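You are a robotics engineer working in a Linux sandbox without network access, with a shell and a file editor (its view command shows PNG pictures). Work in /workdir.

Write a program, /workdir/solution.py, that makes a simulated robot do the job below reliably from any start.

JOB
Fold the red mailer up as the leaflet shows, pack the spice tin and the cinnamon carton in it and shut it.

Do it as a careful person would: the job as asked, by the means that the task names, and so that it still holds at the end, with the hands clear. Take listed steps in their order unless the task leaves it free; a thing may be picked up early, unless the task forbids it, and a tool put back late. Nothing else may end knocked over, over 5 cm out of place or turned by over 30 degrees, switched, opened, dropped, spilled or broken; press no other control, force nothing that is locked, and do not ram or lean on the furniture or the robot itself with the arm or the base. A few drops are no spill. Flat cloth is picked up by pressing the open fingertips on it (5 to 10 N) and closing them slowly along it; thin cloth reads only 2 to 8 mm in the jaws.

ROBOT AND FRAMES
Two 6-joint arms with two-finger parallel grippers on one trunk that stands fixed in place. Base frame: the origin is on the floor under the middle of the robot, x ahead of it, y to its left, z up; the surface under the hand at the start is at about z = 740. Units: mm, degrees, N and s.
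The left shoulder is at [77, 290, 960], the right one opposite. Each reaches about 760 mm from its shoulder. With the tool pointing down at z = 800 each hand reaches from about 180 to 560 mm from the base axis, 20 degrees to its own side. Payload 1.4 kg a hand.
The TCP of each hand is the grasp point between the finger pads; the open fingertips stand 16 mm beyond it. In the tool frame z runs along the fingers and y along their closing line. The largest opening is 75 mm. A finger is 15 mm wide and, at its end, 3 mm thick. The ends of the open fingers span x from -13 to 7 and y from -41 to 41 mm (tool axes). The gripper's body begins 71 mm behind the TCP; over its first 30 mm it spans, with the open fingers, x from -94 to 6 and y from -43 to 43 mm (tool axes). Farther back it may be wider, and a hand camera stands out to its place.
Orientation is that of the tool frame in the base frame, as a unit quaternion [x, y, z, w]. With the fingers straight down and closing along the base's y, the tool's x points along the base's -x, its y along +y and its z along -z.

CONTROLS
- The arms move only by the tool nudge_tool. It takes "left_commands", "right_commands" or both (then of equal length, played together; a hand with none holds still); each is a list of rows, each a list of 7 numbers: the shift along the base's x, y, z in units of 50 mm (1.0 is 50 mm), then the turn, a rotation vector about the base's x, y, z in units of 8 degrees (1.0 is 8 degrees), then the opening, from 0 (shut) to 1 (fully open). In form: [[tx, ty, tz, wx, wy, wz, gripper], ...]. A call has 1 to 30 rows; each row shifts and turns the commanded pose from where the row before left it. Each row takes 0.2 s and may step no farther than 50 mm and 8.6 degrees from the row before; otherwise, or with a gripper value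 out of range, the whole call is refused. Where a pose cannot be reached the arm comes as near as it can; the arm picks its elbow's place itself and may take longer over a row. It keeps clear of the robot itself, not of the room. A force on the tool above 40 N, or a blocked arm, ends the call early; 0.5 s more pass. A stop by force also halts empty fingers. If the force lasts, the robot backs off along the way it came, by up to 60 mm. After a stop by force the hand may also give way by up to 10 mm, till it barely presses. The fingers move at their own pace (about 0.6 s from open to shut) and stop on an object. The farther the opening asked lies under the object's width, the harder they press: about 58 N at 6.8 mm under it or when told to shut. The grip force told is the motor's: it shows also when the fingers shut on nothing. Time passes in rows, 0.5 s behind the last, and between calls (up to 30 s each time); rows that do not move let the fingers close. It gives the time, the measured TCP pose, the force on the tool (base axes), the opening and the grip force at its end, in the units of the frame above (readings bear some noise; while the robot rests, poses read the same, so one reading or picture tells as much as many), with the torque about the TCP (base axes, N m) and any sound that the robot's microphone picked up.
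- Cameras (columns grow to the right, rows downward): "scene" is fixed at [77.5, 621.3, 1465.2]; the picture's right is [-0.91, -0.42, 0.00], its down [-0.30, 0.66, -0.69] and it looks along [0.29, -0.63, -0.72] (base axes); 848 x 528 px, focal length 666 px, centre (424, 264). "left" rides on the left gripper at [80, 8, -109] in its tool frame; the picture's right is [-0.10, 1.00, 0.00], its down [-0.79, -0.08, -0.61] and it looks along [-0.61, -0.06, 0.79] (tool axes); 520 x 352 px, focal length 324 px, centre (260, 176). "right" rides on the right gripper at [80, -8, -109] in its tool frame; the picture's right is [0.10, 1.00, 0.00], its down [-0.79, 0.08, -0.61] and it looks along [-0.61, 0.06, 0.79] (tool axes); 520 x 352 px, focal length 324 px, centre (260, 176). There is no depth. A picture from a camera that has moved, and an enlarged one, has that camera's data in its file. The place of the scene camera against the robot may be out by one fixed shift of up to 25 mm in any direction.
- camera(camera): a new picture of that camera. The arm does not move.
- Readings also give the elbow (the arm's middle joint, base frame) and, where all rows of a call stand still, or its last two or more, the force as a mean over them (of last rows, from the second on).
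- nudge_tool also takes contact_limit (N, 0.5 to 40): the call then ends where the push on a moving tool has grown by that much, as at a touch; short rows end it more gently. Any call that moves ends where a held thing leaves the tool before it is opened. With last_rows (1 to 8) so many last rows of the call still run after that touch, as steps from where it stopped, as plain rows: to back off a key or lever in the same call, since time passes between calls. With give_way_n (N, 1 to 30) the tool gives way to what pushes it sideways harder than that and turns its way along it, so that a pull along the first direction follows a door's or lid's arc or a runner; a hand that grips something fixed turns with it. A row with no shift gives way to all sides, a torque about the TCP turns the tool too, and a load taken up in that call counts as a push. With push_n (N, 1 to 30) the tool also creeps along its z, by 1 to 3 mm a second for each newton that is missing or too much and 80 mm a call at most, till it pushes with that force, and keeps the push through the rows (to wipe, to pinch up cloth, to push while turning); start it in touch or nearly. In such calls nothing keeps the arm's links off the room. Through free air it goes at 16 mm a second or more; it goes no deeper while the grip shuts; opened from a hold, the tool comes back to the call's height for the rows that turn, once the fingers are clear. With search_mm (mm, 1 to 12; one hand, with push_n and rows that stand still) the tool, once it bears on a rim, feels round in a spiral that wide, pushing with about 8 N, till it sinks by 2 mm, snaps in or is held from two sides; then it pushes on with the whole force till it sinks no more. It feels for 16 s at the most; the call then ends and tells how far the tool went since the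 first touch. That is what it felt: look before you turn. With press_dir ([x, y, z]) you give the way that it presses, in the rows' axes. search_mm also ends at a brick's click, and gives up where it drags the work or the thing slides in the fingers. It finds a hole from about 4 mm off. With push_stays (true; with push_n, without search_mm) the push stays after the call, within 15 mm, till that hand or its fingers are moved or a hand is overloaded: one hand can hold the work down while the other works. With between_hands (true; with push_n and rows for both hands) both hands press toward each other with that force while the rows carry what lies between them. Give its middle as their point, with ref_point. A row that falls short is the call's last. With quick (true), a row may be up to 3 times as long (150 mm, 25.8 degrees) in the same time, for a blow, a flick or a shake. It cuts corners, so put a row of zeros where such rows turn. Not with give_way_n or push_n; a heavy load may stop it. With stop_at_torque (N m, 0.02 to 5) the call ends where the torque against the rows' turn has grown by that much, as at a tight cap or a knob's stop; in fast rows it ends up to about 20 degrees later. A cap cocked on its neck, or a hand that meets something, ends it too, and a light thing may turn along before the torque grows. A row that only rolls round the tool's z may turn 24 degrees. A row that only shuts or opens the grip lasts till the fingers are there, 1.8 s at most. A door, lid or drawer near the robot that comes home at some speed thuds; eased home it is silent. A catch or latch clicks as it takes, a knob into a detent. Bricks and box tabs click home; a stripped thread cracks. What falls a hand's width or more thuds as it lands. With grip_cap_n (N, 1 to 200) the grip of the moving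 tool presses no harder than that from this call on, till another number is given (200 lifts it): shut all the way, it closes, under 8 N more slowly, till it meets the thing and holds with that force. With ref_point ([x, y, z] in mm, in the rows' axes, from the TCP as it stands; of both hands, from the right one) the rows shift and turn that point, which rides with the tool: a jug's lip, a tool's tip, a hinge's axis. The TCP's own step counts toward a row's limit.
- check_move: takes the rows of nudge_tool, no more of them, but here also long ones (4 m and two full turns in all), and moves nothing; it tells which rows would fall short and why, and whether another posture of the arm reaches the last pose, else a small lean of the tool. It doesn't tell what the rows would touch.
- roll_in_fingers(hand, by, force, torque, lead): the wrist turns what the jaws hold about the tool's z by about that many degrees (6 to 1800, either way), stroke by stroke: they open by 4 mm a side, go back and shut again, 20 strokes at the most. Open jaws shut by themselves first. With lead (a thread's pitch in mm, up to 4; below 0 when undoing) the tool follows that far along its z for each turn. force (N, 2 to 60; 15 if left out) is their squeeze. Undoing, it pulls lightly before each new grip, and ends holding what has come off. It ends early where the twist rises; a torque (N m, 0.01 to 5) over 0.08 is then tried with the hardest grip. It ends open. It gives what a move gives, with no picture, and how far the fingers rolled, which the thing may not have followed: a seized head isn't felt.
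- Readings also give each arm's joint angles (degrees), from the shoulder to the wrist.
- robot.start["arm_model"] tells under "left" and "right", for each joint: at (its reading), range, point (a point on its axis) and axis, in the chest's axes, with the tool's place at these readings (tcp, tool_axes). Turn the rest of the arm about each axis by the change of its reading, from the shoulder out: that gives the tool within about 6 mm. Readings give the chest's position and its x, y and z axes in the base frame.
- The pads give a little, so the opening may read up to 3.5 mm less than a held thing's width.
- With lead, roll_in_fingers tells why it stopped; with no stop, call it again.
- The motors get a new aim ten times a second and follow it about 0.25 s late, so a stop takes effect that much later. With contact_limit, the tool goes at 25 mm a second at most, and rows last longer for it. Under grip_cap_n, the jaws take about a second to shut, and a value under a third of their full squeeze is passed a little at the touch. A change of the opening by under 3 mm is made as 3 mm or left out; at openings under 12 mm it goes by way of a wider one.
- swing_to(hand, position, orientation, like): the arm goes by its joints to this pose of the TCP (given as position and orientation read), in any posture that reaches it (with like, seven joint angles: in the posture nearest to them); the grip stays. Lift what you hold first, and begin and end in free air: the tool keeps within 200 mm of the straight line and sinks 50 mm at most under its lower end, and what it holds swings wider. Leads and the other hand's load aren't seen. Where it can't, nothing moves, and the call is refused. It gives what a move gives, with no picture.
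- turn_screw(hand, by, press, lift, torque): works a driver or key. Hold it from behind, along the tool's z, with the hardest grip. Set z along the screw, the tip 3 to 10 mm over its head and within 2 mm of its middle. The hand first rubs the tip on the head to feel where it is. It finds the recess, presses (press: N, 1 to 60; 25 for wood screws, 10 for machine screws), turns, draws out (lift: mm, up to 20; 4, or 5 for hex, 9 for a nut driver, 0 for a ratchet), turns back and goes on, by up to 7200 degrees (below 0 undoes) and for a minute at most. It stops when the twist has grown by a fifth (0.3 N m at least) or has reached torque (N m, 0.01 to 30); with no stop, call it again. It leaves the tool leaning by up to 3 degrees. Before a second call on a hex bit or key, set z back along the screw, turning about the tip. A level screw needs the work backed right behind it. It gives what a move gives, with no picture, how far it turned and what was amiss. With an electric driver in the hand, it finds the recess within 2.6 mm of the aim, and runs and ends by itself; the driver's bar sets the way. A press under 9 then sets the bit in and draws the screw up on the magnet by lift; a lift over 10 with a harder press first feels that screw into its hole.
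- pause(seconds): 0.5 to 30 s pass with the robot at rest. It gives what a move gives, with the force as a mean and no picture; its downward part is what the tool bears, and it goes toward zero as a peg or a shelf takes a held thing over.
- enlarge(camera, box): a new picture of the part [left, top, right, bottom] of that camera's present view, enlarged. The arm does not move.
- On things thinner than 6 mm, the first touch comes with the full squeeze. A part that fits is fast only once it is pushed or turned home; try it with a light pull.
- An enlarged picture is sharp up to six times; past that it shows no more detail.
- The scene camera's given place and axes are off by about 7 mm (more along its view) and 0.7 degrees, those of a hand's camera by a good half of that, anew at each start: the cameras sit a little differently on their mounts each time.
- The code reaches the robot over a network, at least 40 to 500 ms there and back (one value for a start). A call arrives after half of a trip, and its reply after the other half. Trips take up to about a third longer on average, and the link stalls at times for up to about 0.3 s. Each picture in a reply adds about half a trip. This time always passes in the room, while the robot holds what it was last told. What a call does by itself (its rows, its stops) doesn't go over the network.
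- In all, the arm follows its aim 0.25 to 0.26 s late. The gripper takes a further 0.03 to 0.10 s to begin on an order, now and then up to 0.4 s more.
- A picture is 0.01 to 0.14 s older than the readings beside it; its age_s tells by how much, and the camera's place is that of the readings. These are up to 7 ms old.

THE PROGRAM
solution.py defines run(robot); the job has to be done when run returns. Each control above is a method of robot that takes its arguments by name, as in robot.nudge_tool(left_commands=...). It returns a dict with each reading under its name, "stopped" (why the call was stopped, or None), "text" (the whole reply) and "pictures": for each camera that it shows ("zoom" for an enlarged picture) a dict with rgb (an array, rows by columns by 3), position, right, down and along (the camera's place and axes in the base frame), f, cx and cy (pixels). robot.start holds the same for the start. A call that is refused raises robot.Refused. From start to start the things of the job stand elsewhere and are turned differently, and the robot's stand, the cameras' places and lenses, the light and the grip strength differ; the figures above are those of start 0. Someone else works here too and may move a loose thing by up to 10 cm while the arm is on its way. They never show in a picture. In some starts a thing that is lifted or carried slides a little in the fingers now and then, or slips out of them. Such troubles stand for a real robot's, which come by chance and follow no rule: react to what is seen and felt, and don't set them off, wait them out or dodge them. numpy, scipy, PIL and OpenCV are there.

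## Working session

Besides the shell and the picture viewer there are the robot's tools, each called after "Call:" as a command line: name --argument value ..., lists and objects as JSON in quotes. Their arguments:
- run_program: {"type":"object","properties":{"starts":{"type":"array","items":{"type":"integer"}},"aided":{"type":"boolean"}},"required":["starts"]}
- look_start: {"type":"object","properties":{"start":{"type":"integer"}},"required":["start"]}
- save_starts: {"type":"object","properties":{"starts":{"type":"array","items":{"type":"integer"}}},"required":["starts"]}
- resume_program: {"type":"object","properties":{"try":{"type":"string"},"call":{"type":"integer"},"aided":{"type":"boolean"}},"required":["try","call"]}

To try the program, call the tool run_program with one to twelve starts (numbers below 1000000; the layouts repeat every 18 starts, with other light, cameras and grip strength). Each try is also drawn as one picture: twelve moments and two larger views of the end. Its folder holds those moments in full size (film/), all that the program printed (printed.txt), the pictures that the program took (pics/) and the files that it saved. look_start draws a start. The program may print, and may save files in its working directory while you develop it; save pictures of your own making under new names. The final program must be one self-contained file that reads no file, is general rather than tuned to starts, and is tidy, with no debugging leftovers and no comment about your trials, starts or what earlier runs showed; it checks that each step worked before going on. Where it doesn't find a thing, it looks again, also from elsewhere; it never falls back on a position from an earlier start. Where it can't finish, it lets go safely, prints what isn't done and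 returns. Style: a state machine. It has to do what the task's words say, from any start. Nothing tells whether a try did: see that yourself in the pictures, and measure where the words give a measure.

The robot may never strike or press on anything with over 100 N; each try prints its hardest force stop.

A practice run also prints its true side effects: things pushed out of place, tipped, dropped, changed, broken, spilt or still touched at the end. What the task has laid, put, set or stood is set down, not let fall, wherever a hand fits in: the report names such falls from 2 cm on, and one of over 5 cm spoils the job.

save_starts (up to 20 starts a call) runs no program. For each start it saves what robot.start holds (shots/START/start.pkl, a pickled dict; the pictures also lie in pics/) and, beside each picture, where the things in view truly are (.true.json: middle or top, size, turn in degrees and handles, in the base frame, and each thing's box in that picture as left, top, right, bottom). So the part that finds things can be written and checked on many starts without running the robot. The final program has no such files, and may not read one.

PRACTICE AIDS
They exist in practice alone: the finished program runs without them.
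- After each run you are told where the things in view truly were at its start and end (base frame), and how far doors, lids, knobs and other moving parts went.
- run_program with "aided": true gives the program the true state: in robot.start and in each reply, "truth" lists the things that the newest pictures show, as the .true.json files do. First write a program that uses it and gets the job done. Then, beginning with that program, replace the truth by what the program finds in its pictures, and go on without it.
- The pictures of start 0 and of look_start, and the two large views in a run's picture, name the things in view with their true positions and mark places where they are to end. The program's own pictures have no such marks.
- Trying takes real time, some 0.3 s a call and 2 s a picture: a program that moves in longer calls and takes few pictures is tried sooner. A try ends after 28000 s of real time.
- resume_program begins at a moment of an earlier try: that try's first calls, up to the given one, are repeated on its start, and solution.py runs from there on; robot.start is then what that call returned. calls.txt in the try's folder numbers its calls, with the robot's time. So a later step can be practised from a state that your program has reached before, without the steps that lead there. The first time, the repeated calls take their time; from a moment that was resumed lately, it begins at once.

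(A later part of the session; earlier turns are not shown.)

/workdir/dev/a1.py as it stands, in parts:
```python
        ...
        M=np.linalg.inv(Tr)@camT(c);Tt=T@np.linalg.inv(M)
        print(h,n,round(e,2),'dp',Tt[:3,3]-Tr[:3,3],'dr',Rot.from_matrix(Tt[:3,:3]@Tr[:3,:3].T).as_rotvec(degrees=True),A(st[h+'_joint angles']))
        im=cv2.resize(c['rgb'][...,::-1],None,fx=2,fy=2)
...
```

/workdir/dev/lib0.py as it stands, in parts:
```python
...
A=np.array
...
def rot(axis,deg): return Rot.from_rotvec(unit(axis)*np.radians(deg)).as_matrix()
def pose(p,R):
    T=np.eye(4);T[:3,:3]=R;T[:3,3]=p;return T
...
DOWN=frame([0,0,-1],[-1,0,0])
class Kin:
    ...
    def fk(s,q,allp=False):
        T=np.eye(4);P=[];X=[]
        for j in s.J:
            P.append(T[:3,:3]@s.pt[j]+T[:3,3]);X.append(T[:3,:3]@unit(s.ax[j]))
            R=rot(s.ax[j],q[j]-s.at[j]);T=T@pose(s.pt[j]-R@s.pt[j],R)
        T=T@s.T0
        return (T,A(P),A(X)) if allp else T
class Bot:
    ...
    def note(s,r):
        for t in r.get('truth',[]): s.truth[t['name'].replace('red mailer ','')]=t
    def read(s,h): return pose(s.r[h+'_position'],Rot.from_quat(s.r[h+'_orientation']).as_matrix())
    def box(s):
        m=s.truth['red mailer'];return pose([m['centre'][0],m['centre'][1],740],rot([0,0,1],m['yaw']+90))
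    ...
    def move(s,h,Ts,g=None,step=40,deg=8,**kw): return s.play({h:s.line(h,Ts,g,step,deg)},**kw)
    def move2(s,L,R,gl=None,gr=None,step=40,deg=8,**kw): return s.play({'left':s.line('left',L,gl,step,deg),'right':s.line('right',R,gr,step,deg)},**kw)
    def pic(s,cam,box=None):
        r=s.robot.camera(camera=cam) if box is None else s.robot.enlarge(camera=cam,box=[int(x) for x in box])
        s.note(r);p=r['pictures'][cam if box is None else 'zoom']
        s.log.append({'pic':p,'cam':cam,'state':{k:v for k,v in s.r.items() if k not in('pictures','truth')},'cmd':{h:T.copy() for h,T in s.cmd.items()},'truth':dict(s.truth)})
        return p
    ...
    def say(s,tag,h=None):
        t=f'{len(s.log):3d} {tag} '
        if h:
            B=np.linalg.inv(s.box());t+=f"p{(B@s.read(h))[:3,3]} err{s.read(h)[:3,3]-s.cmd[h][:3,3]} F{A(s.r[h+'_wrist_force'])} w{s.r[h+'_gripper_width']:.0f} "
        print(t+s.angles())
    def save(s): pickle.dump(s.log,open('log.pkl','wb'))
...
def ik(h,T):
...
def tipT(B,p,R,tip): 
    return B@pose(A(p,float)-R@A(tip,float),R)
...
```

Call:
run_program --starts '[4]' --aided true

```text
start 4: the program ran to its end; ended at 85 s after 67 calls; force stops 1, the hardest at 40 N; side effects: none; picture: runs/007_start4/film.png
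truly, at the start (base frame, mm): red mailer middle [432.0, 31.0, 741.0], turned -79.0 degrees; spice tin middle [591.0, 270.0, 750.0], turned 146.0 degrees; red mailer inside top [436.0, 32.0, 743.0], turned -79.0 degrees; cinnamon carton middle [561.0, -371.0, 750.0], turned 145.0 degrees; red mailer left inner wall middle [394.0, 229.0, 741.0], turned to 0.0 degrees (shut 90.0, open 0.0); red mailer left wall top middle [401.0, 195.0, 741.0], turned to 0.0 degrees (shut 90.0, open 0.0); red mailer left outer wall middle [407.0, 159.0, 741.0], turned to -0.0 degrees (shut 90.0, open 0.0); red mailer right inner wall middle [471.0, -168.0, 741.0], turned to 0.0 degrees (shut 90.0, open 0.0); red mailer left front ear middle [321.0, 133.0, 741.0], turned to -0.0 degrees (shut 90.0, open 0.0)
truly, at the end (base frame, mm): red mailer middle [436.0, 16.0, 742.0], turned -77.0 degrees; spice tin middle [591.0, 270.0, 750.0], turned 146.0 degrees; red mailer inside top [440.0, 17.0, 743.0], turned -77.0 degrees; cinnamon carton middle [561.0, -371.0, 750.0], turned 145.0 degrees; red mailer left inner wall middle [390.0, 213.0, 742.0], turned to 0.5 degrees (shut 90.0, open 0.0); red mailer front wall middle [348.0, -5.0, 742.0], turned to 0.0 degrees (shut 90.0, open 0.0); red mailer left wall top middle [398.0, 179.0, 742.0], turned to 0.5 degrees (shut 90.0, open 0.0); red mailer back wall middle [526.0, 37.0, 742.0], turned to -0.0 degrees (shut 90.0, open 0.0); red mailer left outer wall middle [406.0, 144.0, 742.0], turned to 0.0 degrees (shut 90.0, open 0.0); red mailer right outer wall middle [467.0, -111.0, 742.0], turned to 0.0 degrees (shut 90.0, open 0.0); red mailer right front ear middle [377.0, -122.0, 742.0], turned to 0.0 degrees (shut 90.0, open 0.0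); red mailer left back ear middle [496.0, 155.0, 742.0], turned to 0.0 degrees (shut 90.0, open 0.0); red mailer right back ear middle [552.0, -81.0, 742.0], turned to 0.0 degrees (shut 90.0, open 0.0); red mailer left front ear middle [321.0, 114.0, 742.0], turned to 0.0 degrees (shut 90.0, open 0.0); red mailer right wall top middle [475.0, -146.0, 742.0], turned to -0.0 degrees (shut 90.0, open 0.0); red mailer lid middle [613.0, 58.0, 742.0], turned to -0.0 degrees (shut 90.0, open 0.0)
truly, parts that move: red mailer left inner wall turns from 90 (shut) to 0 (open) degrees: 0 at the start, -0.1 to 3.5 on the way, 0.5 at the end; red mailer left wall top turns from 90 (shut) to 0 (open) degrees: 0 at the start, 0 to 4 on the way, 0.5 at the end; red mailer left outer wall turns from 90 (shut) to 0 (open) degrees: -0 at the start, -0 to 8.3 on the way, 0 at the end; red mailer right inner wall turns from 90 (shut) to 0 (open) degrees: 0 at the start, 0 to 0 on the way, -0 at the end; red mailer left front ear turns from 90 (shut) to 0 (open) degrees: -0 at the start, -0 to -0 on the way, 0 at the end; red mailer right front ear turns from 90 (shut) to 0 (open) degrees: -0 at the start, -0 to -0 on the way, 0 at the end; red mailer right wall top turns from 90 (shut) to 0 (open) degrees: 0 at the start, 0 to 0 on the way, -0 at the end; red mailer right outer wall turns from 90 (shut) to 0 (open) degrees: -0 at the start, -0 to -0 on the way, 0 at the end
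2 -7.4] F[ 0.7  0.7 -1.8] w75 [432 31 741 -79 t0] 
 37 up p[ -6.8 176.8  34.8] err[-4.5  3.5 -6.2] F[-1.8  0.7 -1. ] w75 [432 31 741 -79 t0] 
tilt 12 12
 39 in p[ -3.6 197.3  22.3] err[-2.6 10.4  1.9] F[-2.5  3.7  2.3] w75 [432 31 741 -79 t0] 
 40 up p[ -3.6 197.4  27.2] err[-2.6 10.5 -8.2] F[ 0.1  1.6 -1.3] w75 [432 31 741 -79 t0] LOW=2
 41 up p[ -6.4 191.5  42. ] err[-4.2  4.2 -6.4] F[ 0.5  0.9 -1.6] w75 [432 31 741 -79 t0] LIW=1 LWT=1
tilt 12 22
 43 in p[ -2.4 195.7  21.1] err[-3.  18.8  0.7] F[-4.5  6.1  3.8] w75 [432 31 741 -79 t0] LIW=1 LWT=1
 44 up p[ -2.6 195.7  25.8] err[-3.2 18.8 -9.6] F[-0.1  4.4 -2.2] w75 [432 31 741 -79 t0] LIW=1 LWT=1 LOW=2
 45 up p[ -2.6 194.6  39.1] err[-3.  17.7 -9.3] F[ 0.3  4.3 -1.6] w75 [432 31 741 -79 t0] LIW=3 LWT=4 LOW=5
 47 off p[ -2.7 227.1  69.6] err[ 0.2  0.5 -3.8] F[ 5.1 -0.5 -1.5] w75 [432 31 741 -79 t0] 
tilt -12 18
 49 in p[ -2.5 268.3  25. ] err[-2.8 17.3  3.8] F[-3.   5.6  2.5] w74 [432 31 741 -79 t0] 
 50 up p[ -2.8 268.2  31.3] err[-3.1 17.1 -4.9] F[ 0.7  4.1 -2.4] w75 [432 31 741 -79 t0] LIW=1 LWT=1 LOW=2
 51 up p[ -2.7 266.9  43.5] err[-2.8 15.9 -5.7] F[ 0.8  3.9 -1.1] w75 [432 31 741 -79 t0] LIW=3 LWT=4 LOW=5
 53 off p[ -3.  296.5  69.2] err[ 0.1 -0.3 -5. ] F[ 3.6 -1.5 -1.4] w75 [432 31 741 -79 t0] LIW=1 LWT=1
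tilt 55 12
 55 in p[  2.5 223.   40.3] err[ 3.2 12.3  3.4] F[ 0.5 11.1  8.5] w75 [432 31 741 -79 t0] LIW=1 LWT=1
 56 up p[  0.1 220.9  43. ] err[ 1.2  9.8 -8.9] F[ 1.7  5.  -1.5] w75 [432 31 741 -79 t0] LIW=1 LWT=1 LOW=1
 57 up p[ -5.  212.9  56.4] err[-2.2  1.9 -8.5] F[ 2.2  0.3 -1.3] w75 [432 32 741 -79 t0] LIW=1 LWT=1
tilt 55 22
 59 in p[  2.8 210.2  40.4] err[ 5.  10.6  3.5] F[0.7 6.2 3.6] w75 [433 32 741 -79 t0] LIW=2 LWT=2 LOW=3
 60 up p[ -3.4 204.3  44.1] err[ 0.1  3.6 -7.8] F[ 3.   2.7 -2.3] w75 [433 32 741 -79 t0] LIW=2 LWT=2 LOW=5
 61 up p[ -4.6 203.9  55.6] err[-1.   3.  -9.3] F[ 1.5  2.4 -4.3] w75 [433 32 741 -79 t0] LIW=4 LWT=4 LOW=8
 63 off p[ -8.1 249.4  82.5] err[-3.5 -2.1 -7.4] F[ 1.  -0.7 -1.8] w75 [433 32 741 -79 t0] LIW=1 LWT=1
tilt 65 22
STOPPED stopped in row 9 (left hand): the force on the tool passed its limit at 40 N (the readings are from after the stop); the commanded pose is now the measured one
 65 in p[ -0.5 231.8  43.2] err[0. 0. 0.] F[ 0.3 -0.5 -0.2] w75 [433 32 742 -79 t0] LIW=1 LWT=1
 66 up p[  3.7 225.9  47.6] err[-0.4  1.7 -5.1] F[ 1.5  1.8 -2. ] w75 [436 16 742 -77 t0] 
 67 up p[  4.5 225.5  59.3] err[ 0.5  1.5 -6.4] F[ 1.1  1.3 -2.4] w75 [436 16 742 -77 t0]
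```

```bash
cd /workdir; head -12 runs/007*/printed.txt; python3 dev/mont.py last 'zoom' : 4 460 1.6
```

```text
tilt 0 10
 31 in p[ -1.8 193.6  18.4] err[-0.6  9.2  5.4] F[-2.9  3.5  2.6] w75 [432 31 741 -79 t0] 
 32 up p[ -8.1 188.5  21.2] err[-5.8  3.  -6.8] F[ 0.9 -0.1 -1.6] w75 [432 31 741 -79 t0] 
 33 up p[ -6.9 188.2  34.9] err[-4.6  2.9 -6.1] F[-0.3 -0.2 -2. ] w75 [432 31 741 -79 t0] 
tilt 0 22
 35 in p[ -2.3 180.   18.1] err[-0.7  7.5  5.1] F[-3.9  2.6  3.5] w75 [432 31 741 -79 t0] 
 36 up p[ -8.  177.8  20.6] err[-5.9  4.2 -7.4] F[ 0.7  0.7 -1.8] w75 [432 31 741 -79 t0] 
 37 up p[ -6.8 176.8  34.8] err[-4.5  3.5 -6.2] F[-1.8  0.7 -1. ] w75 [432 31 741 -79 t0] 
tilt 12 12
 39 in p[ -3.6 197.3  22.3] err[-2.6 10.4  1.9] F[-2.5  3.7  2.3] w75 [432 31 741 -79 t0] 
 40 up p[ -3.6 197.4  27.2] err[-2.6 10.5 -8.2] F[ 0.1  1.6 -1.3] w75 [432 31 741 -79 t0] LOW=2
 41 up p[ -6.4 191.5  42. ] err[-4.2  4.2 -6.4] F[ 0.5  0.9 -1.6] w75 [432 31 741 -79 t0] LIW=1 LWT=1
runs/007_start4 12
```

View /workdir/pics/m.png

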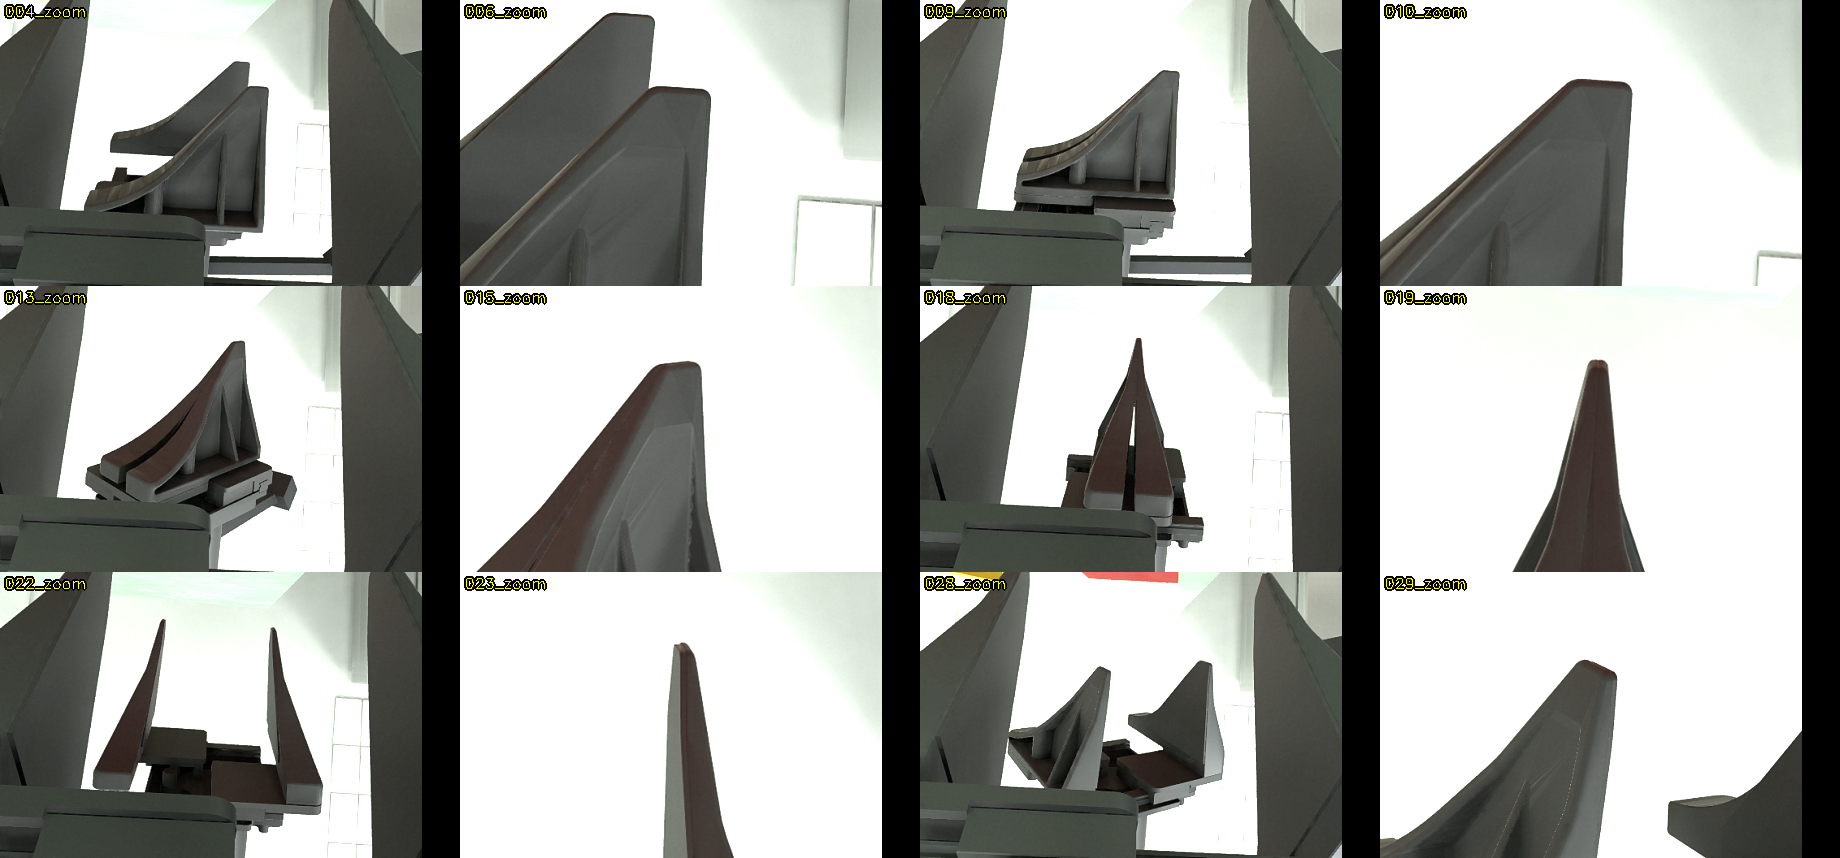

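```bash
cd /workdir; cat > dev/e4.py <<'EOF'
def run(robot):
  b=Bot(robot);b.scene=robot.start['pictures']['scene'];B=b.box()
  try:
    Rr=rot([1,0,0],30)@DOWN
    Rl=rot([0,1,0],-15)@rot([0,0,1],-90)@DOWN
    t=[0,0,16]
    b.move2(tipT(B,[-135,45,60],Rl,t),tipT(B,[30,-60,60],Rr,t),gl=0,gr=0)
    b.pic('left');b.pic('right')
    b.move('right',tipT(B,[30,-60,-40],Rr,t),step=15)
    arc=lambda a,r: tipT(B,[-59-r*np.cos(np.radians(a)),45,r*np.sin(np.radians(a))],Rl,t)
    b.move('left',[tipT(B,[-137,45,-10],Rl,t),tipT(B,[-104,45,-5],Rl,t)],step=10);b.say('in','left')
    for a in(15,30,45,60):
        b.move('left',arc(a,47),step=4);b.say(f'arc {a}','left')
    b.pic('left')
    b.move('left',tipT(B,[-150,45,45],Rl,t),step=15);b.say('off','left')
    for amax in(90,120,150,175):
        b.move('left',[tipT(B,[-150,45,10],Rl,t)]+[arc(a,45) for a in range(15,amax+1,5)],step=10);b.say(f'arc {amax}','left')
        b.move('left',[arc(a,50) for a in range(amax,20,-10)]+[tipT(B,[-150,45,20],Rl,t)],step=15);b.say(f'off','left')
    b.r=robot.pause(seconds=10);b.note(b.r);b.say('wait')
    b.pic('left')
  finally: b.save()
EOF
cat dev/lib0.py dev/e4.py > solution.py
```

```text
(no output)
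```

Call:
run_program --starts '[4]' --aided true

```text
start 4: the program ran to its end; ended at 70 s after 23 calls; force stops 0; side effects: parcel is still touched; picture: runs/008_start4/film.png
truly, at the start (base frame, mm): red mailer middle [432.0, 31.0, 741.0], turned -79.0 degrees; spice tin middle [591.0, 270.0, 750.0], turned 146.0 degrees; red mailer inside top [436.0, 32.0, 743.0], turned -79.0 degrees; cinnamon carton middle [561.0, -371.0, 750.0], turned 145.0 degrees; red mailer left inner wall middle [394.0, 229.0, 741.0], turned to 0.0 degrees (shut 90.0, open 0.0); red mailer left wall top middle [401.0, 195.0, 741.0], turned to 0.0 degrees (shut 90.0, open 0.0); red mailer left outer wall middle [407.0, 159.0, 741.0], turned to -0.0 degrees (shut 90.0, open 0.0); red mailer right inner wall middle [471.0, -168.0, 741.0], turned to 0.0 degrees (shut 90.0, open 0.0); red mailer left front ear middle [321.0, 133.0, 741.0], turned to -0.0 degrees (shut 90.0, open 0.0)
truly, at the end (base frame, mm): red mailer middle [434.0, 35.0, 741.0], turned -79.0 degrees; spice tin middle [591.0, 270.0, 750.0], turned 146.0 degrees; red mailer inside top [438.0, 36.0, 743.0], turned -79.0 degrees; cinnamon carton middle [561.0, -371.0, 750.0], turned 145.0 degrees; red mailer right outer wall middle [458.0, -93.0, 741.0], turned to 0.0 degrees (shut 90.0, open 0.0); red mailer right back ear middle [545.0, -67.0, 742.0], turned to 0.0 degrees (shut 90.0, open 0.0); red mailer front wall middle [344.0, 19.0, 742.0], turned to 0.1 degrees (shut 90.0, open 0.0); red mailer back wall middle [524.0, 52.0, 741.0], turned to 0.0 degrees (shut 90.0, open 0.0); red mailer right wall top middle [465.0, -129.0, 742.0], turned to -0.0 degrees (shut 90.0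, open 0.0); red mailer left front ear middle [323.0, 138.0, 742.0], turned to -0.0 degrees (shut 90.0, open 0.0); red mailer right front ear middle [368.0, -100.0, 742.0], turned to 0.0 degrees (shut 90.0, open 0.0); red mailer right inner wall middle [472.0, -163.0, 742.0], turned to -0.0 degrees (shut 90.0, open 0.0); red mailer right lid wing middle [633.0, -40.0, 741.0], turned to 0.0 degrees (shut 90.0, open 0.0); red mailer lid middle [612.0, 69.0, 742.0], turned to -0.0 degrees (shut 90.0, open 0.0); red mailer left outer wall middle [410.0, 164.0, 742.0], turned to 0.0 degrees (shut 90.0, open 0.0); red mailer left back ear middle [500.0, 171.0, 742.0], turned to 0.0 degrees (shut 90.0, open 0.0)
truly, parts that move: red mailer left inner wall turns from 90 (shut) to 0 (open) degrees: 0 at the start, 0 to 0 on the way, 0 at the end; red mailer left wall top turns from 90 (shut) to 0 (open) degrees: 0 at the start, 0 to 0 on the way, -0 at the end; red mailer left outer wall turns from 90 (shut) to 0 (open) degrees: -0 at the start, -0 to -0 on the way, 0 at the end; red mailer right inner wall turns from 90 (shut) to 0 (open) degrees: 0 at the start, 0 to 0 on the way, -0 at the end; red mailer left front ear turns from 90 (shut) to 0 (open) degrees: -0 at the start, -0 to -0 on the way, -0 at the end; red mailer front wall turns from 90 (shut) to 0 (open) degrees: 0 at the start, 0 to 0.1 on the way, 0.1 at the end; red mailer right outer wall turns from 90 (shut) to 0 (open) degrees: -0 at the start, -0 to -0 on the way, 0 at the end; red mailer right back ear turns from 90 (shut) to 0 (open) degrees: 0 at the start, 0 to 0 on the way, 0 at the end
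  5 in p[-134.1   42.3    8.6] err[-23.   -4.6  -1.9] F[-9.9  1.   4.3] w0 [434 34 741 -79 t0] 
  6 arc 15 p[-133.2   44.    11.9] err[-22.1  -2.7 -15.7] F[-3.9 -2.  -5.3] w0 [434 34 741 -79 t0] 
  7 arc 30 p[-113.1   49.4   30.7] err[-7.9  5.5 -8.3] F[-1.4  1.5 -1.2] w0 [434 34 741 -79 t0] 
  8 arc 45 p[-103.7   44.7   41.2] err[-5.1  1.3 -7.5] F[-2.8  2.3 -0.7] w0 [434 34 741 -79 t0] 
  9 arc 60 p[-93.5  44.9  48.8] err[-4.7  1.6 -7.4] F[ 0.1 -0.8 -1.6] w0 [434 34 741 -79 t0] 
 11 off p[-157.1   39.8   55.7] err[ 0.1 -1.7 -4.8] F[ 3.9 -4.  -1.9] w0 [434 35 741 -79 t0] 
 12 arc 90 p[-66.4  41.5  60.3] err[-0.5 -0.  -0.2] F[-2.   1.9  0.1] w0 [434 35 741 -79 t0] 
 13 off p[-157.9   42.7   31.3] err[-1.2  1.  -4.2] F[ 0.7 -0.3 -0.6] w0 [434 35 741 -79 t0] 
 14 arc 120 p[-45.6  41.9  55.9] err[-2.3 -0.   1.5] F[-2.1  2.1  0.4] w0 [434 35 741 -79 t0] 
 15 off p[-156.7   43.8   31.2] err[-0.3  2.3 -4.3] F[ 2.3 -3.  -1.8] w0 [434 35 741 -79 t0] 
 17 arc 150 p[-28.5  41.7  40.7] err[-1.6 -0.1  2.7] F[-2.8  1.1 -0.4] w0 [434 35 741 -79 t0] 
 18 off p[-156.8   43.    32. ] err[-0.2  1.5 -3.5] F[ 1.9 -2.8 -1.9] w0 [434 35 741 -79 t0] 
 20 arc 175 p[-23.8  41.4  21.2] err[-2.7 -0.6  1.8] F[-2.2  1.8  1.1] w0 [434 35 741 -79 t0] 
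 21 off p[-156.5   41.4   31.5] err[ 0.4  0.  -4. ] F[ 1.6 -2.8 -1.5] w0 [434 35 741 -79 t0] 
 21 wait [434 35 741 -79 t0]
```

```bash
cd /workdir; python3 dev/mont.py last '' : 4 420
```

```text
runs/008_start4 4
```

View /workdir/pics/m.png

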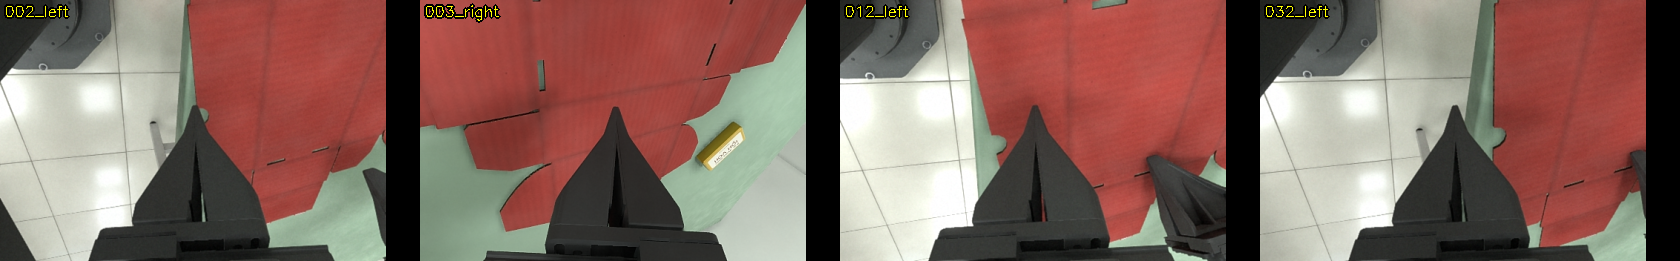

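```bash
cd /workdir; cat > dev/e4.py <<'EOF'
def run(robot):
  b=Bot(robot);b.scene=robot.start['pictures']['scene'];B=b.box()
  try:
    Rr=rot([1,0,0],-30)@DOWN
    Rl=rot([0,1,0],-12)@rot([0,0,1],90)@DOWN
    t=[0,0,16];V=-55
    b.move2(tipT(B,[30,60,60],Rr,t),tipT(B,[-135,V,60],Rl,t),gl=0,gr=0)
    b.pic('left');b.pic('right')
    b.move('left',tipT(B,[30,60,-40],Rr,t),step=15)
    arc=lambda a,r: tipT(B,[-59-r*np.cos(np.radians(a)),V,r*np.sin(np.radians(a))],Rl,t)
    h='right'
    b.move(h,[tipT(B,[-134,V,-10],Rl,t),tipT(B,[-104,V,-5],Rl,t)],step=10);b.say('in',h)
    for a in(10,20,30,45,60):
        b.move(h,arc(a,47),step=3);b.say(f'arc {a}',h)
    b.pic(h)
    if b.truth['front wall']['now']<10: return
    b.move(h,tipT(B,[-150,V,45],Rl,t),step=15);b.say('off',h)
    for amax in(90,120,150,175):
        b.move(h,[tipT(B,[-140,V,5],Rl,t)]+[arc(a,45) for a in range(15,amax+1,10)],step=15);b.say(f'arc {amax}',h)
        b.move(h,[arc(a,50) for a in range(amax,20,-15)]+[tipT(B,[-150,V,20],Rl,t)],step=25);b.say(f'off',h)
    b.r=robot.pause(seconds=10);b.note(b.r);b.say('wait')
    b.pic(h)
  finally: b.save()
EOF
cat dev/lib0.py dev/e4.py > solution.py
```

```text
(no output)
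```

Call:
run_program --starts '[4]' --aided true

```text
start 4: the program ran to its end; ended at 16 s after 11 calls; force stops 0; side effects: parcel is still touched; picture: runs/009_start4/film.png
truly, at the start (base frame, mm): red mailer middle [432.0, 31.0, 741.0], turned -79.0 degrees; spice tin middle [591.0, 270.0, 750.0], turned 146.0 degrees; red mailer inside top [436.0, 32.0, 743.0], turned -79.0 degrees; cinnamon carton middle [561.0, -371.0, 750.0], turned 145.0 degrees; red mailer left inner wall middle [394.0, 229.0, 741.0], turned to 0.0 degrees (shut 90.0, open 0.0); red mailer left wall top middle [401.0, 195.0, 741.0], turned to 0.0 degrees (shut 90.0, open 0.0); red mailer left outer wall middle [407.0, 159.0, 741.0], turned to -0.0 degrees (shut 90.0, open 0.0); red mailer right inner wall middle [471.0, -168.0, 741.0], turned to 0.0 degrees (shut 90.0, open 0.0); red mailer left front ear middle [321.0, 133.0, 741.0], turned to -0.0 degrees (shut 90.0, open 0.0)
truly, at the end (base frame, mm): red mailer middle [441.0, 19.0, 741.0], turned -78.0 degrees; spice tin middle [591.0, 270.0, 750.0], turned 146.0 degrees; red mailer inside top [445.0, 20.0, 743.0], turned -78.0 degrees; cinnamon carton middle [561.0, -371.0, 750.0], turned 145.0 degrees; red mailer front wall middle [352.0, -1.0, 742.0], turned to -0.0 degrees (shut 90.0, open 0.0); red mailer left outer wall middle [413.0, 147.0, 741.0], turned to 0.0 degrees (shut 90.0, open 0.0); red mailer left back ear middle [503.0, 157.0, 742.0], turned to 0.0 degrees (shut 90.0, open 0.0); red mailer back wall middle [531.0, 39.0, 741.0], turned to 0.0 degrees (shut 90.0, open 0.0); red mailer right front ear middle [380.0, -119.0, 742.0], turned to -0.0 degrees (shut 90.0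, open 0.0); red mailer left wall top middle [405.0, 182.0, 742.0], turned to -0.0 degrees (shut 90.0, open 0.0); red mailer left inner wall middle [398.0, 216.0, 742.0], turned to -0.0 degrees (shut 90.0, open 0.0); red mailer right outer wall middle [470.0, -109.0, 742.0], turned to 0.1 degrees (shut 90.0, open 0.0); red mailer left lid wing middle [595.0, 167.0, 742.0], turned to 0.0 degrees (shut 90.0, open 0.0); red mailer lid middle [619.0, 58.0, 742.0], turned to -0.0 degrees (shut 90.0, open 0.0); red mailer right wall top middle [478.0, -144.0, 742.0], turned to 0.0 degrees (shut 90.0, open 0.0); red mailer right inner wall middle [485.0, -179.0, 742.0], turned to 0.0 degrees (shut 90.0, open 0.0)
truly, parts that move: red mailer left inner wall turns from 90 (shut) to 0 (open) degrees: 0 at the start, 0 to 0 on the way, -0 at the end; red mailer left wall top turns from 90 (shut) to 0 (open) degrees: 0 at the start, 0 to 0 on the way, -0 at the end; red mailer left outer wall turns from 90 (shut) to 0 (open) degrees: -0 at the start, -0 to -0 on the way, 0 at the end; red mailer right inner wall turns from 90 (shut) to 0 (open) degrees: 0 at the start, 0 to 0 on the way, 0 at the end; red mailer left front ear turns from 90 (shut) to 0 (open) degrees: -0 at the start, -0 to -0 on the way, 0 at the end; red mailer front wall turns from 90 (shut) to 0 (open) degrees: 0 at the start, 0 to 0.1 on the way, -0 at the end; red mailer left back ear turns from 90 (shut) to 0 (open) degrees: 0 at the start, 0 to 0 on the way, 0 at the end; red mailer right front ear turns from 90 (shut) to 0 (open) degrees: -0 at the start, -0 to -0 on the way, -0 at the end
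  5 in p[-133.2  -42.5   16.7] err[-21.8  -2.6   6. ] F[-6.4 -1.3  7.1] w0 [438 21 741 -79 t0] 
  6 arc 10 p[-125.8  -41.9   18.7] err[-9.2 -4.4 -5.1] F[-2.3 -1.5  0.6] w0 [441 19 741 -78 t0] 
  7 arc 20 p[-120.   -41.2   23. ] err[-5.8 -2.9 -8.7] F[ 0.8  0.9 -1.7] w0 [441 19 741 -78 t0] 
  8 arc 30 p[-114.7  -39.7   30.9] err[-4.3 -1.1 -8.3] F[-0.9 -0.2 -2.8] w0 [441 19 741 -78 t0] 
  9 arc 45 p[-108.4  -39.9   39.6] err[-5.4 -1.4 -9.3] F[-0.6  0.2 -2.3] w0 [441 19 741 -78 t0] 
 10 arc 60 p[-97.4 -40.   48.7] err[-4.2 -1.  -7.7] F[-1.1 -0.5 -0.6] w0 [441 19 741 -78 t0]
```

```bash
cd /workdir; python3 dev/mont.py last '' : 4 420
```

```text
runs/009_start4 3
```

View /workdir/pics/m.png

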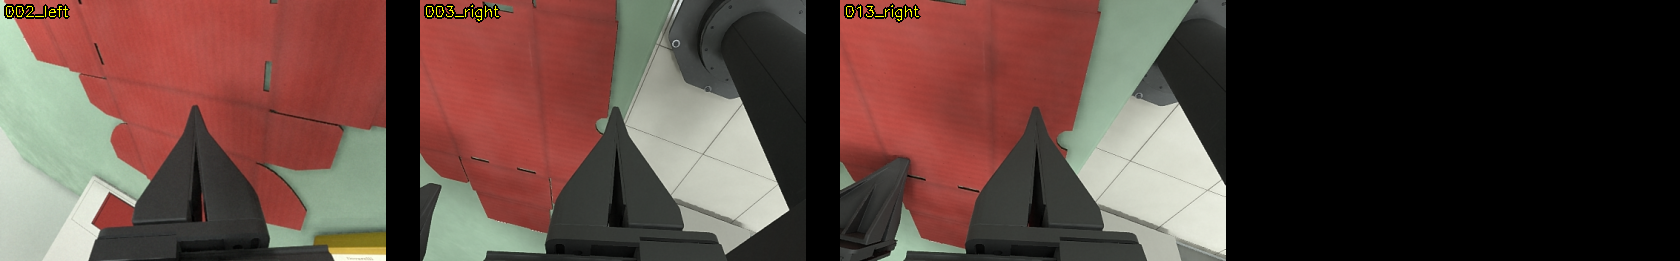

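```bash
cd /workdir; cat > dev/e5.py <<'EOF'
def run(robot):
  b=Bot(robot);b.scene=robot.start['pictures']['scene'];B=b.box()
  try:
    Rr=rot([1,0,0],30)@DOWN;tr=[0,0,16];tl=[-3,37.5,16];h='left'
    R=lambda el: rot([1,0,0],el-90)@DOWN
    b.move2(tipT(B,[0,245,40],R(35),tl),tipT(B,[-10,-70,60],Rr,tr),gl=1,gr=0)
    b.pic('left');b.pic('right')
    b.move('right',tipT(B,[-10,-70,-35],Rr,tr),step=15);b.say('hold','right');B=b.box()
    b.move(h,[tipT(B,[0,243,-8],R(35),tl),tipT(B,[0,205,-3],R(35),tl)],step=10);b.say('in',h)
    b.move(h,tipT(B,[0,205,25],R(35),tl),step=5);b.say('up',h)
    if b.truth['left outer wall']['now']<4: return
    arc=lambda a,r=58: tipT(B,[0,98+r*np.cos(np.radians(a)),r*np.sin(np.radians(a))],R(np.clip(a,35,105)),tl)
    b.move(h,[tipT(B,[0,185,40],R(35),tl),arc(30)],step=10);b.say('30',h)
    for amax in(30,45,60,90,120,150):
        for a in range(30,amax+1,30 if amax!=45 else 15):
            b.move(h,[arc(x) for x in (a-20,a-10,a)] if a>45 else arc(a),g=1 if a<100 else 0.4,step=10);b.say(f'arc {a}',h)
        if amax>=120: b.pic('right')
        b.move(h,[arc(a) for a in range(amax,14,-15)],g=1,step=20);b.say(f'off',h)
    b.move(h,[tipT(B,[0,250,80],R(45),tl)],g=1,step=20);b.say(f'off',h)
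    b.r=robot.pause(seconds=10);b.note(b.r);b.say('wait')
    b.pic(h)
  finally: b.save()
EOF
cat dev/lib0.py dev/e5.py > solution.py
```

```text
(no output)
```

Call:
run_program --starts '[4]' --aided true

```text
start 4: the program ran to its end; ended at 10 s after 6 calls; force stops 1, the hardest at 40 N; side effects: none; picture: runs/010_start4/film.png
truly, at the start (base frame, mm): red mailer middle [432.0, 31.0, 741.0], turned -79.0 degrees; spice tin middle [591.0, 270.0, 750.0], turned 146.0 degrees; red mailer inside top [436.0, 32.0, 743.0], turned -79.0 degrees; cinnamon carton middle [561.0, -371.0, 750.0], turned 145.0 degrees; red mailer left inner wall middle [394.0, 229.0, 741.0], turned to 0.0 degrees (shut 90.0, open 0.0); red mailer left wall top middle [401.0, 195.0, 741.0], turned to 0.0 degrees (shut 90.0, open 0.0); red mailer left outer wall middle [407.0, 159.0, 741.0], turned to -0.0 degrees (shut 90.0, open 0.0); red mailer right inner wall middle [471.0, -168.0, 741.0], turned to 0.0 degrees (shut 90.0, open 0.0); red mailer left front ear middle [321.0, 133.0, 741.0], turned to -0.0 degrees (shut 90.0, open 0.0)
truly, at the end (base frame, mm): red mailer middle [433.0, 32.0, 742.0], turned -79.0 degrees; spice tin middle [591.0, 270.0, 750.0], turned 146.0 degrees; red mailer inside top [437.0, 32.0, 743.0], turned -79.0 degrees; cinnamon carton middle [561.0, -371.0, 750.0], turned 145.0 degrees; red mailer right outer wall middle [458.0, -97.0, 742.0], turned to 0.0 degrees (shut 90.0, open 0.0); red mailer left inner wall middle [395.0, 230.0, 742.0], turned to -0.0 degrees (shut 90.0, open 0.0); red mailer left wall top middle [401.0, 195.0, 742.0], turned to -0.0 degrees (shut 90.0, open 0.0); red mailer right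 wall top middle [464.0, -132.0, 742.0], turned to -0.0 degrees (shut 90.0, open 0.0); red mailer left outer wall middle [408.0, 160.0, 742.0], turned to 0.0 degrees (shut 90.0, open 0.0); red mailer right front ear middle [367.0, -104.0, 742.0], turned to 0.0 degrees (shut 90.0, open 0.0); red mailer right back ear middle [544.0, -70.0, 742.0], turned to 0.0 degrees (shut 90.0, open 0.0); red mailer front wall middle [343.0, 14.0, 742.0], turned to 0.1 degrees (shut 90.0, open 0.0); red mailer right inner wall middle [471.0, -167.0, 742.0], turned to -0.0 degrees (shut 90.0, open 0.0); red mailer back wall middle [523.0, 49.0, 742.0], turned to -0.0 degrees (shut 90.0, open 0.0); red mailer left front ear middle [321.0, 134.0, 742.0], turned to -0.0 degrees (shut 90.0, open 0.0); red mailer left back ear middle [499.0, 168.0, 742.0], turned to 0.0 degrees (shut 90.0, open 0.0)
truly, parts that move: red mailer left inner wall turns from 90 (shut) to 0 (open) degrees: 0 at the start, 0 to 0 on the way, -0 at the end; red mailer left wall top turns from 90 (shut) to 0 (open) degrees: 0 at the start, 0 to 0 on the way, -0 at the end; red mailer left outer wall turns from 90 (shut) to 0 (open) degrees: -0 at the start, -0 to -0 on the way, 0 at the end; red mailer right inner wall turns from 90 (shut) to 0 (open) degrees: 0 at the start, 0 to 0 on the way, -0 at the end; red mailer left front ear turns from 90 (shut) to 0 (open) degrees: -0 at the start, -0 to -0 on the way, -0 at the end; red mailer right outer wall turns from 90 (shut) to 0 (open) degrees: -0 at the start, -0 to -0 on the way, 0 at the end; red mailer right wall top turns from 90 (shut) to 0 (open) degrees: 0 at the start, 0 to 0 on the way, -0 at the end; red mailer right front ear turns from 90 (shut)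 to 0 (open) degrees: -0 at the start, -0 to -0 on the way, 0 at the end
  4 hold p[ -6.5 -78.3  14.3] err[ 3.5  1.4 35.4] F[-4.2 -4.2 10.9] w0 [432 32 741 -79 t0] 
STOPPED stopped in row 9 (left hand): the force on the tool passed its limit at 40 N (the readings are from after the stop); the commanded pose is now the measured one
  5 in p[  1.3 230.7  41.3] err[0. 0. 0.] F[-1.   0.8  1.1] w75 [433 32 741 -79 t0] 
  6 up p[ -3.1 197.8  59.1] err[ 0.7  1.2 -5.8] F[ 3.1  1.4 -1.3] w75 [433 32 742 -79 t0]
```

```bash
cd /workdir; head -8 runs/010*/printed.txt; python3 dev/mont.py last '' 2: 4 420
```

```text
  4 hold p[ -6.5 -78.3  14.3] err[ 3.5  1.4 35.4] F[-4.2 -4.2 10.9] w0 [432 32 741 -79 t0] 
STOPPED stopped in row 9 (left hand): the force on the tool passed its limit at 40 N (the readings are from after the stop); the commanded pose is now the measured one
  5 in p[  1.3 230.7  41.3] err[0. 0. 0.] F[-1.   0.8  1.1] w75 [433 32 741 -79 t0] 
  6 up p[ -3.1 197.8  59.1] err[ 0.7  1.2 -5.8] F[ 3.1  1.4 -1.3] w75 [433 32 742 -79 t0] Traceback (most recent call last):
  File "/workdir/dev/mont.py", line 23, in <module>
    mont(fs,cols,w,gain=float(sys.argv[6]) if len(sys.argv)>6 else 1.0);print(run,len(fs))
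    ~~~~^^^^^^^^^^^^^^^^^^^^^^^^^^^^^^^^^^^^^^^^^^^^^^^^^^^^^^^^^^^^^^^
  File "/workdir/dev/mont.py", line 14, in mont
    cv2.imwrite(out,np.vstack([np.hstack(ims[i:i+cols]) for i in range(0,len(ims),cols)]))
                    ~~~~~~~~~^^^^^^^^^^^^^^^^^^^^^^^^^^^^^^^^^^^^^^^^^^^^^^^^^^^^^^^^^^^^
    return _nx.concatenate(arrs, 0, dtype=dtype, casting=casting)
           ~~~~~~~~~~~~~~~^^^^^^^^^^^^^^^^^^^^^^^^^^^^^^^^^^^^^^^
ValueError: need at least one array to concatenate
```

View /workdir/pics/m.png

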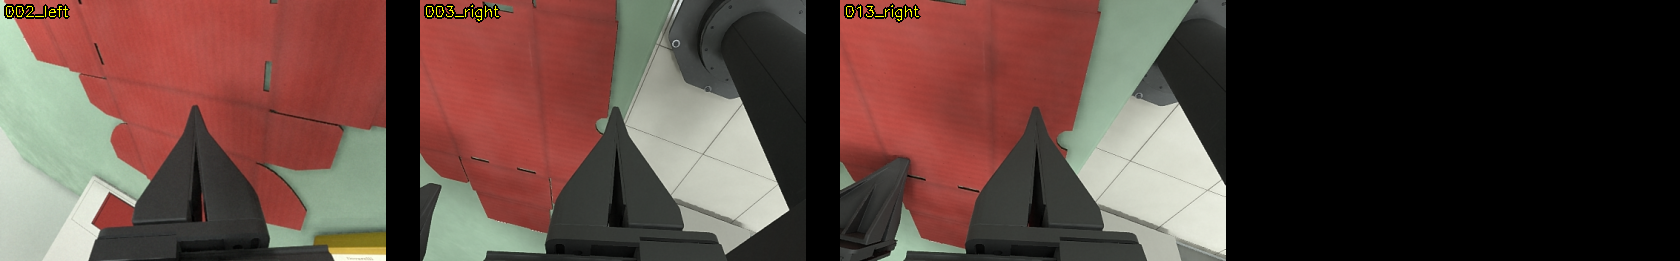

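```bash
cd /workdir; cat > dev/a2.py <<'EOF'
exec(open('dev/lib0.py').read())
import glob
st=pickle.load(open('shots/4/start.pkl','rb'))
K={h:Kin(st['arm_model'][h]) for h in('left','right')}
D=[]
for f in sorted(glob.glob('runs/00[5-9]*/log.pkl')):
    for x in pickle.load(open(f,'rb')):
        if 'pic' in x or x['stopped']: continue
        for h in K:
            q=A(x[h+'_joint angles']);T,P,X=K[h].fk(q,True)
            J=np.c_[np.cross(X,T[:3,3]-P)/1000,X]
            w=np.r_[x.get(h+'_mean force',x[h+'_wrist_force']),x[h+'_ft_torque']]
            qc=ik(h,x['cmd'][h])[0];qm=ik(h,pose(x[h+'_position'],Rot.from_quat(x[h+'_orientation']).as_matrix()))[0]
            D.append(np.r_[h=='left',J@w,qm-qc,qm-q[[0,1,3,4,5,6]]])
D=A(D);np.set_printoptions(precision=2)
print(len(D),D[:,13:].mean(0),D[:,13:].std(0))
img=np.full((600,1500,3),255,np.uint8)
for j in range(6):
    for l in(0,1):
        d=D[D[:,0]==l];c=np.polyfit(np.radians(d[:,7+j]),d[:,1+j],1);print(j,l,c,np.std(np.polyval(c,np.radians(d[:,7+j]))-d[:,1+j]),np.percentile(d[:,7+j],[0,10,25,50,75,90,100]))
    sx=abs(D[:,7+j]).max();sy=abs(D[:,1+j]).max()
    for d in D: cv2.circle(img,(int(j%3*500+250+d[7+j]/sx*240),int(j//3*300+150-d[1+j]/sy*140)),2,(255*d[0],0,255-255*d[0]),-1)
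    cv2.putText(img,f'{sx:.1f}deg {sy:.2f}Nm',(j%3*500+10,j//3*300+20),0,.5,0)
cv2.imwrite('pics/m.png',img)
EOF
python3 dev/a2.py
```

```text
234 [-0.01 -0.02  0.    0.02  0.    0.  ] [0.04 0.06 0.1  0.1  0.06 0.06]
0 0 [70.5   0.17] 0.3271622136500222 [-0.84 -0.74 -0.67 -0.45 -0.1   0.04  1.18]
0 1 [72.07  0.03] 0.3343483799048838 [-2.17 -1.18 -0.59 -0.19 -0.02  0.23  1.5 ]
1 0 [64.98  0.35] 0.7421274651061929 [-4.2  -4.02 -3.75 -3.36 -1.17 -0.46  1.16]
1 1 [49.2  -0.22] 0.6271684898459544 [-4.12 -0.87 -0.61  0.38  0.78  0.93  1.75]
2 0 [29.09  0.22] 0.6791889216089022 [-1.9  -1.69 -1.12 -0.99 -0.3   0.64  0.84]
2 1 [50.   -0.17] 0.727232071761057 [-0.92 -0.73 -0.36  0.06  0.55  0.76  1.17]
3 0 [11.62  0.57] 0.4400879133127041 [-0.94 -0.07  1.49  3.55  4.21  4.59  4.84]
3 1 [19.51 -0.06] 0.5421032448482422 [-1.21 -0.63 -0.39  0.06  0.63  1.55  2.71]
4 0 [ 9.47 -0.19] 0.1444117379768 [-3.3  -2.85 -2.11 -1.63 -0.19  0.49  0.76]
4 1 [13.81  0.03] 0.18610646208027964 [-4.69 -0.64 -0.2   0.37  0.72  1.92  4.  ]
5 0 [10.75  0.02] 0.059469880451145644 [-0.54 -0.37 -0.26  0.05  0.38  0.47  1.25]
5 1 [10.57 -0.01] 0.08892968436570625 [-1.45 -0.84 -0.39 -0.22  0.31  0.56  1.11]
```

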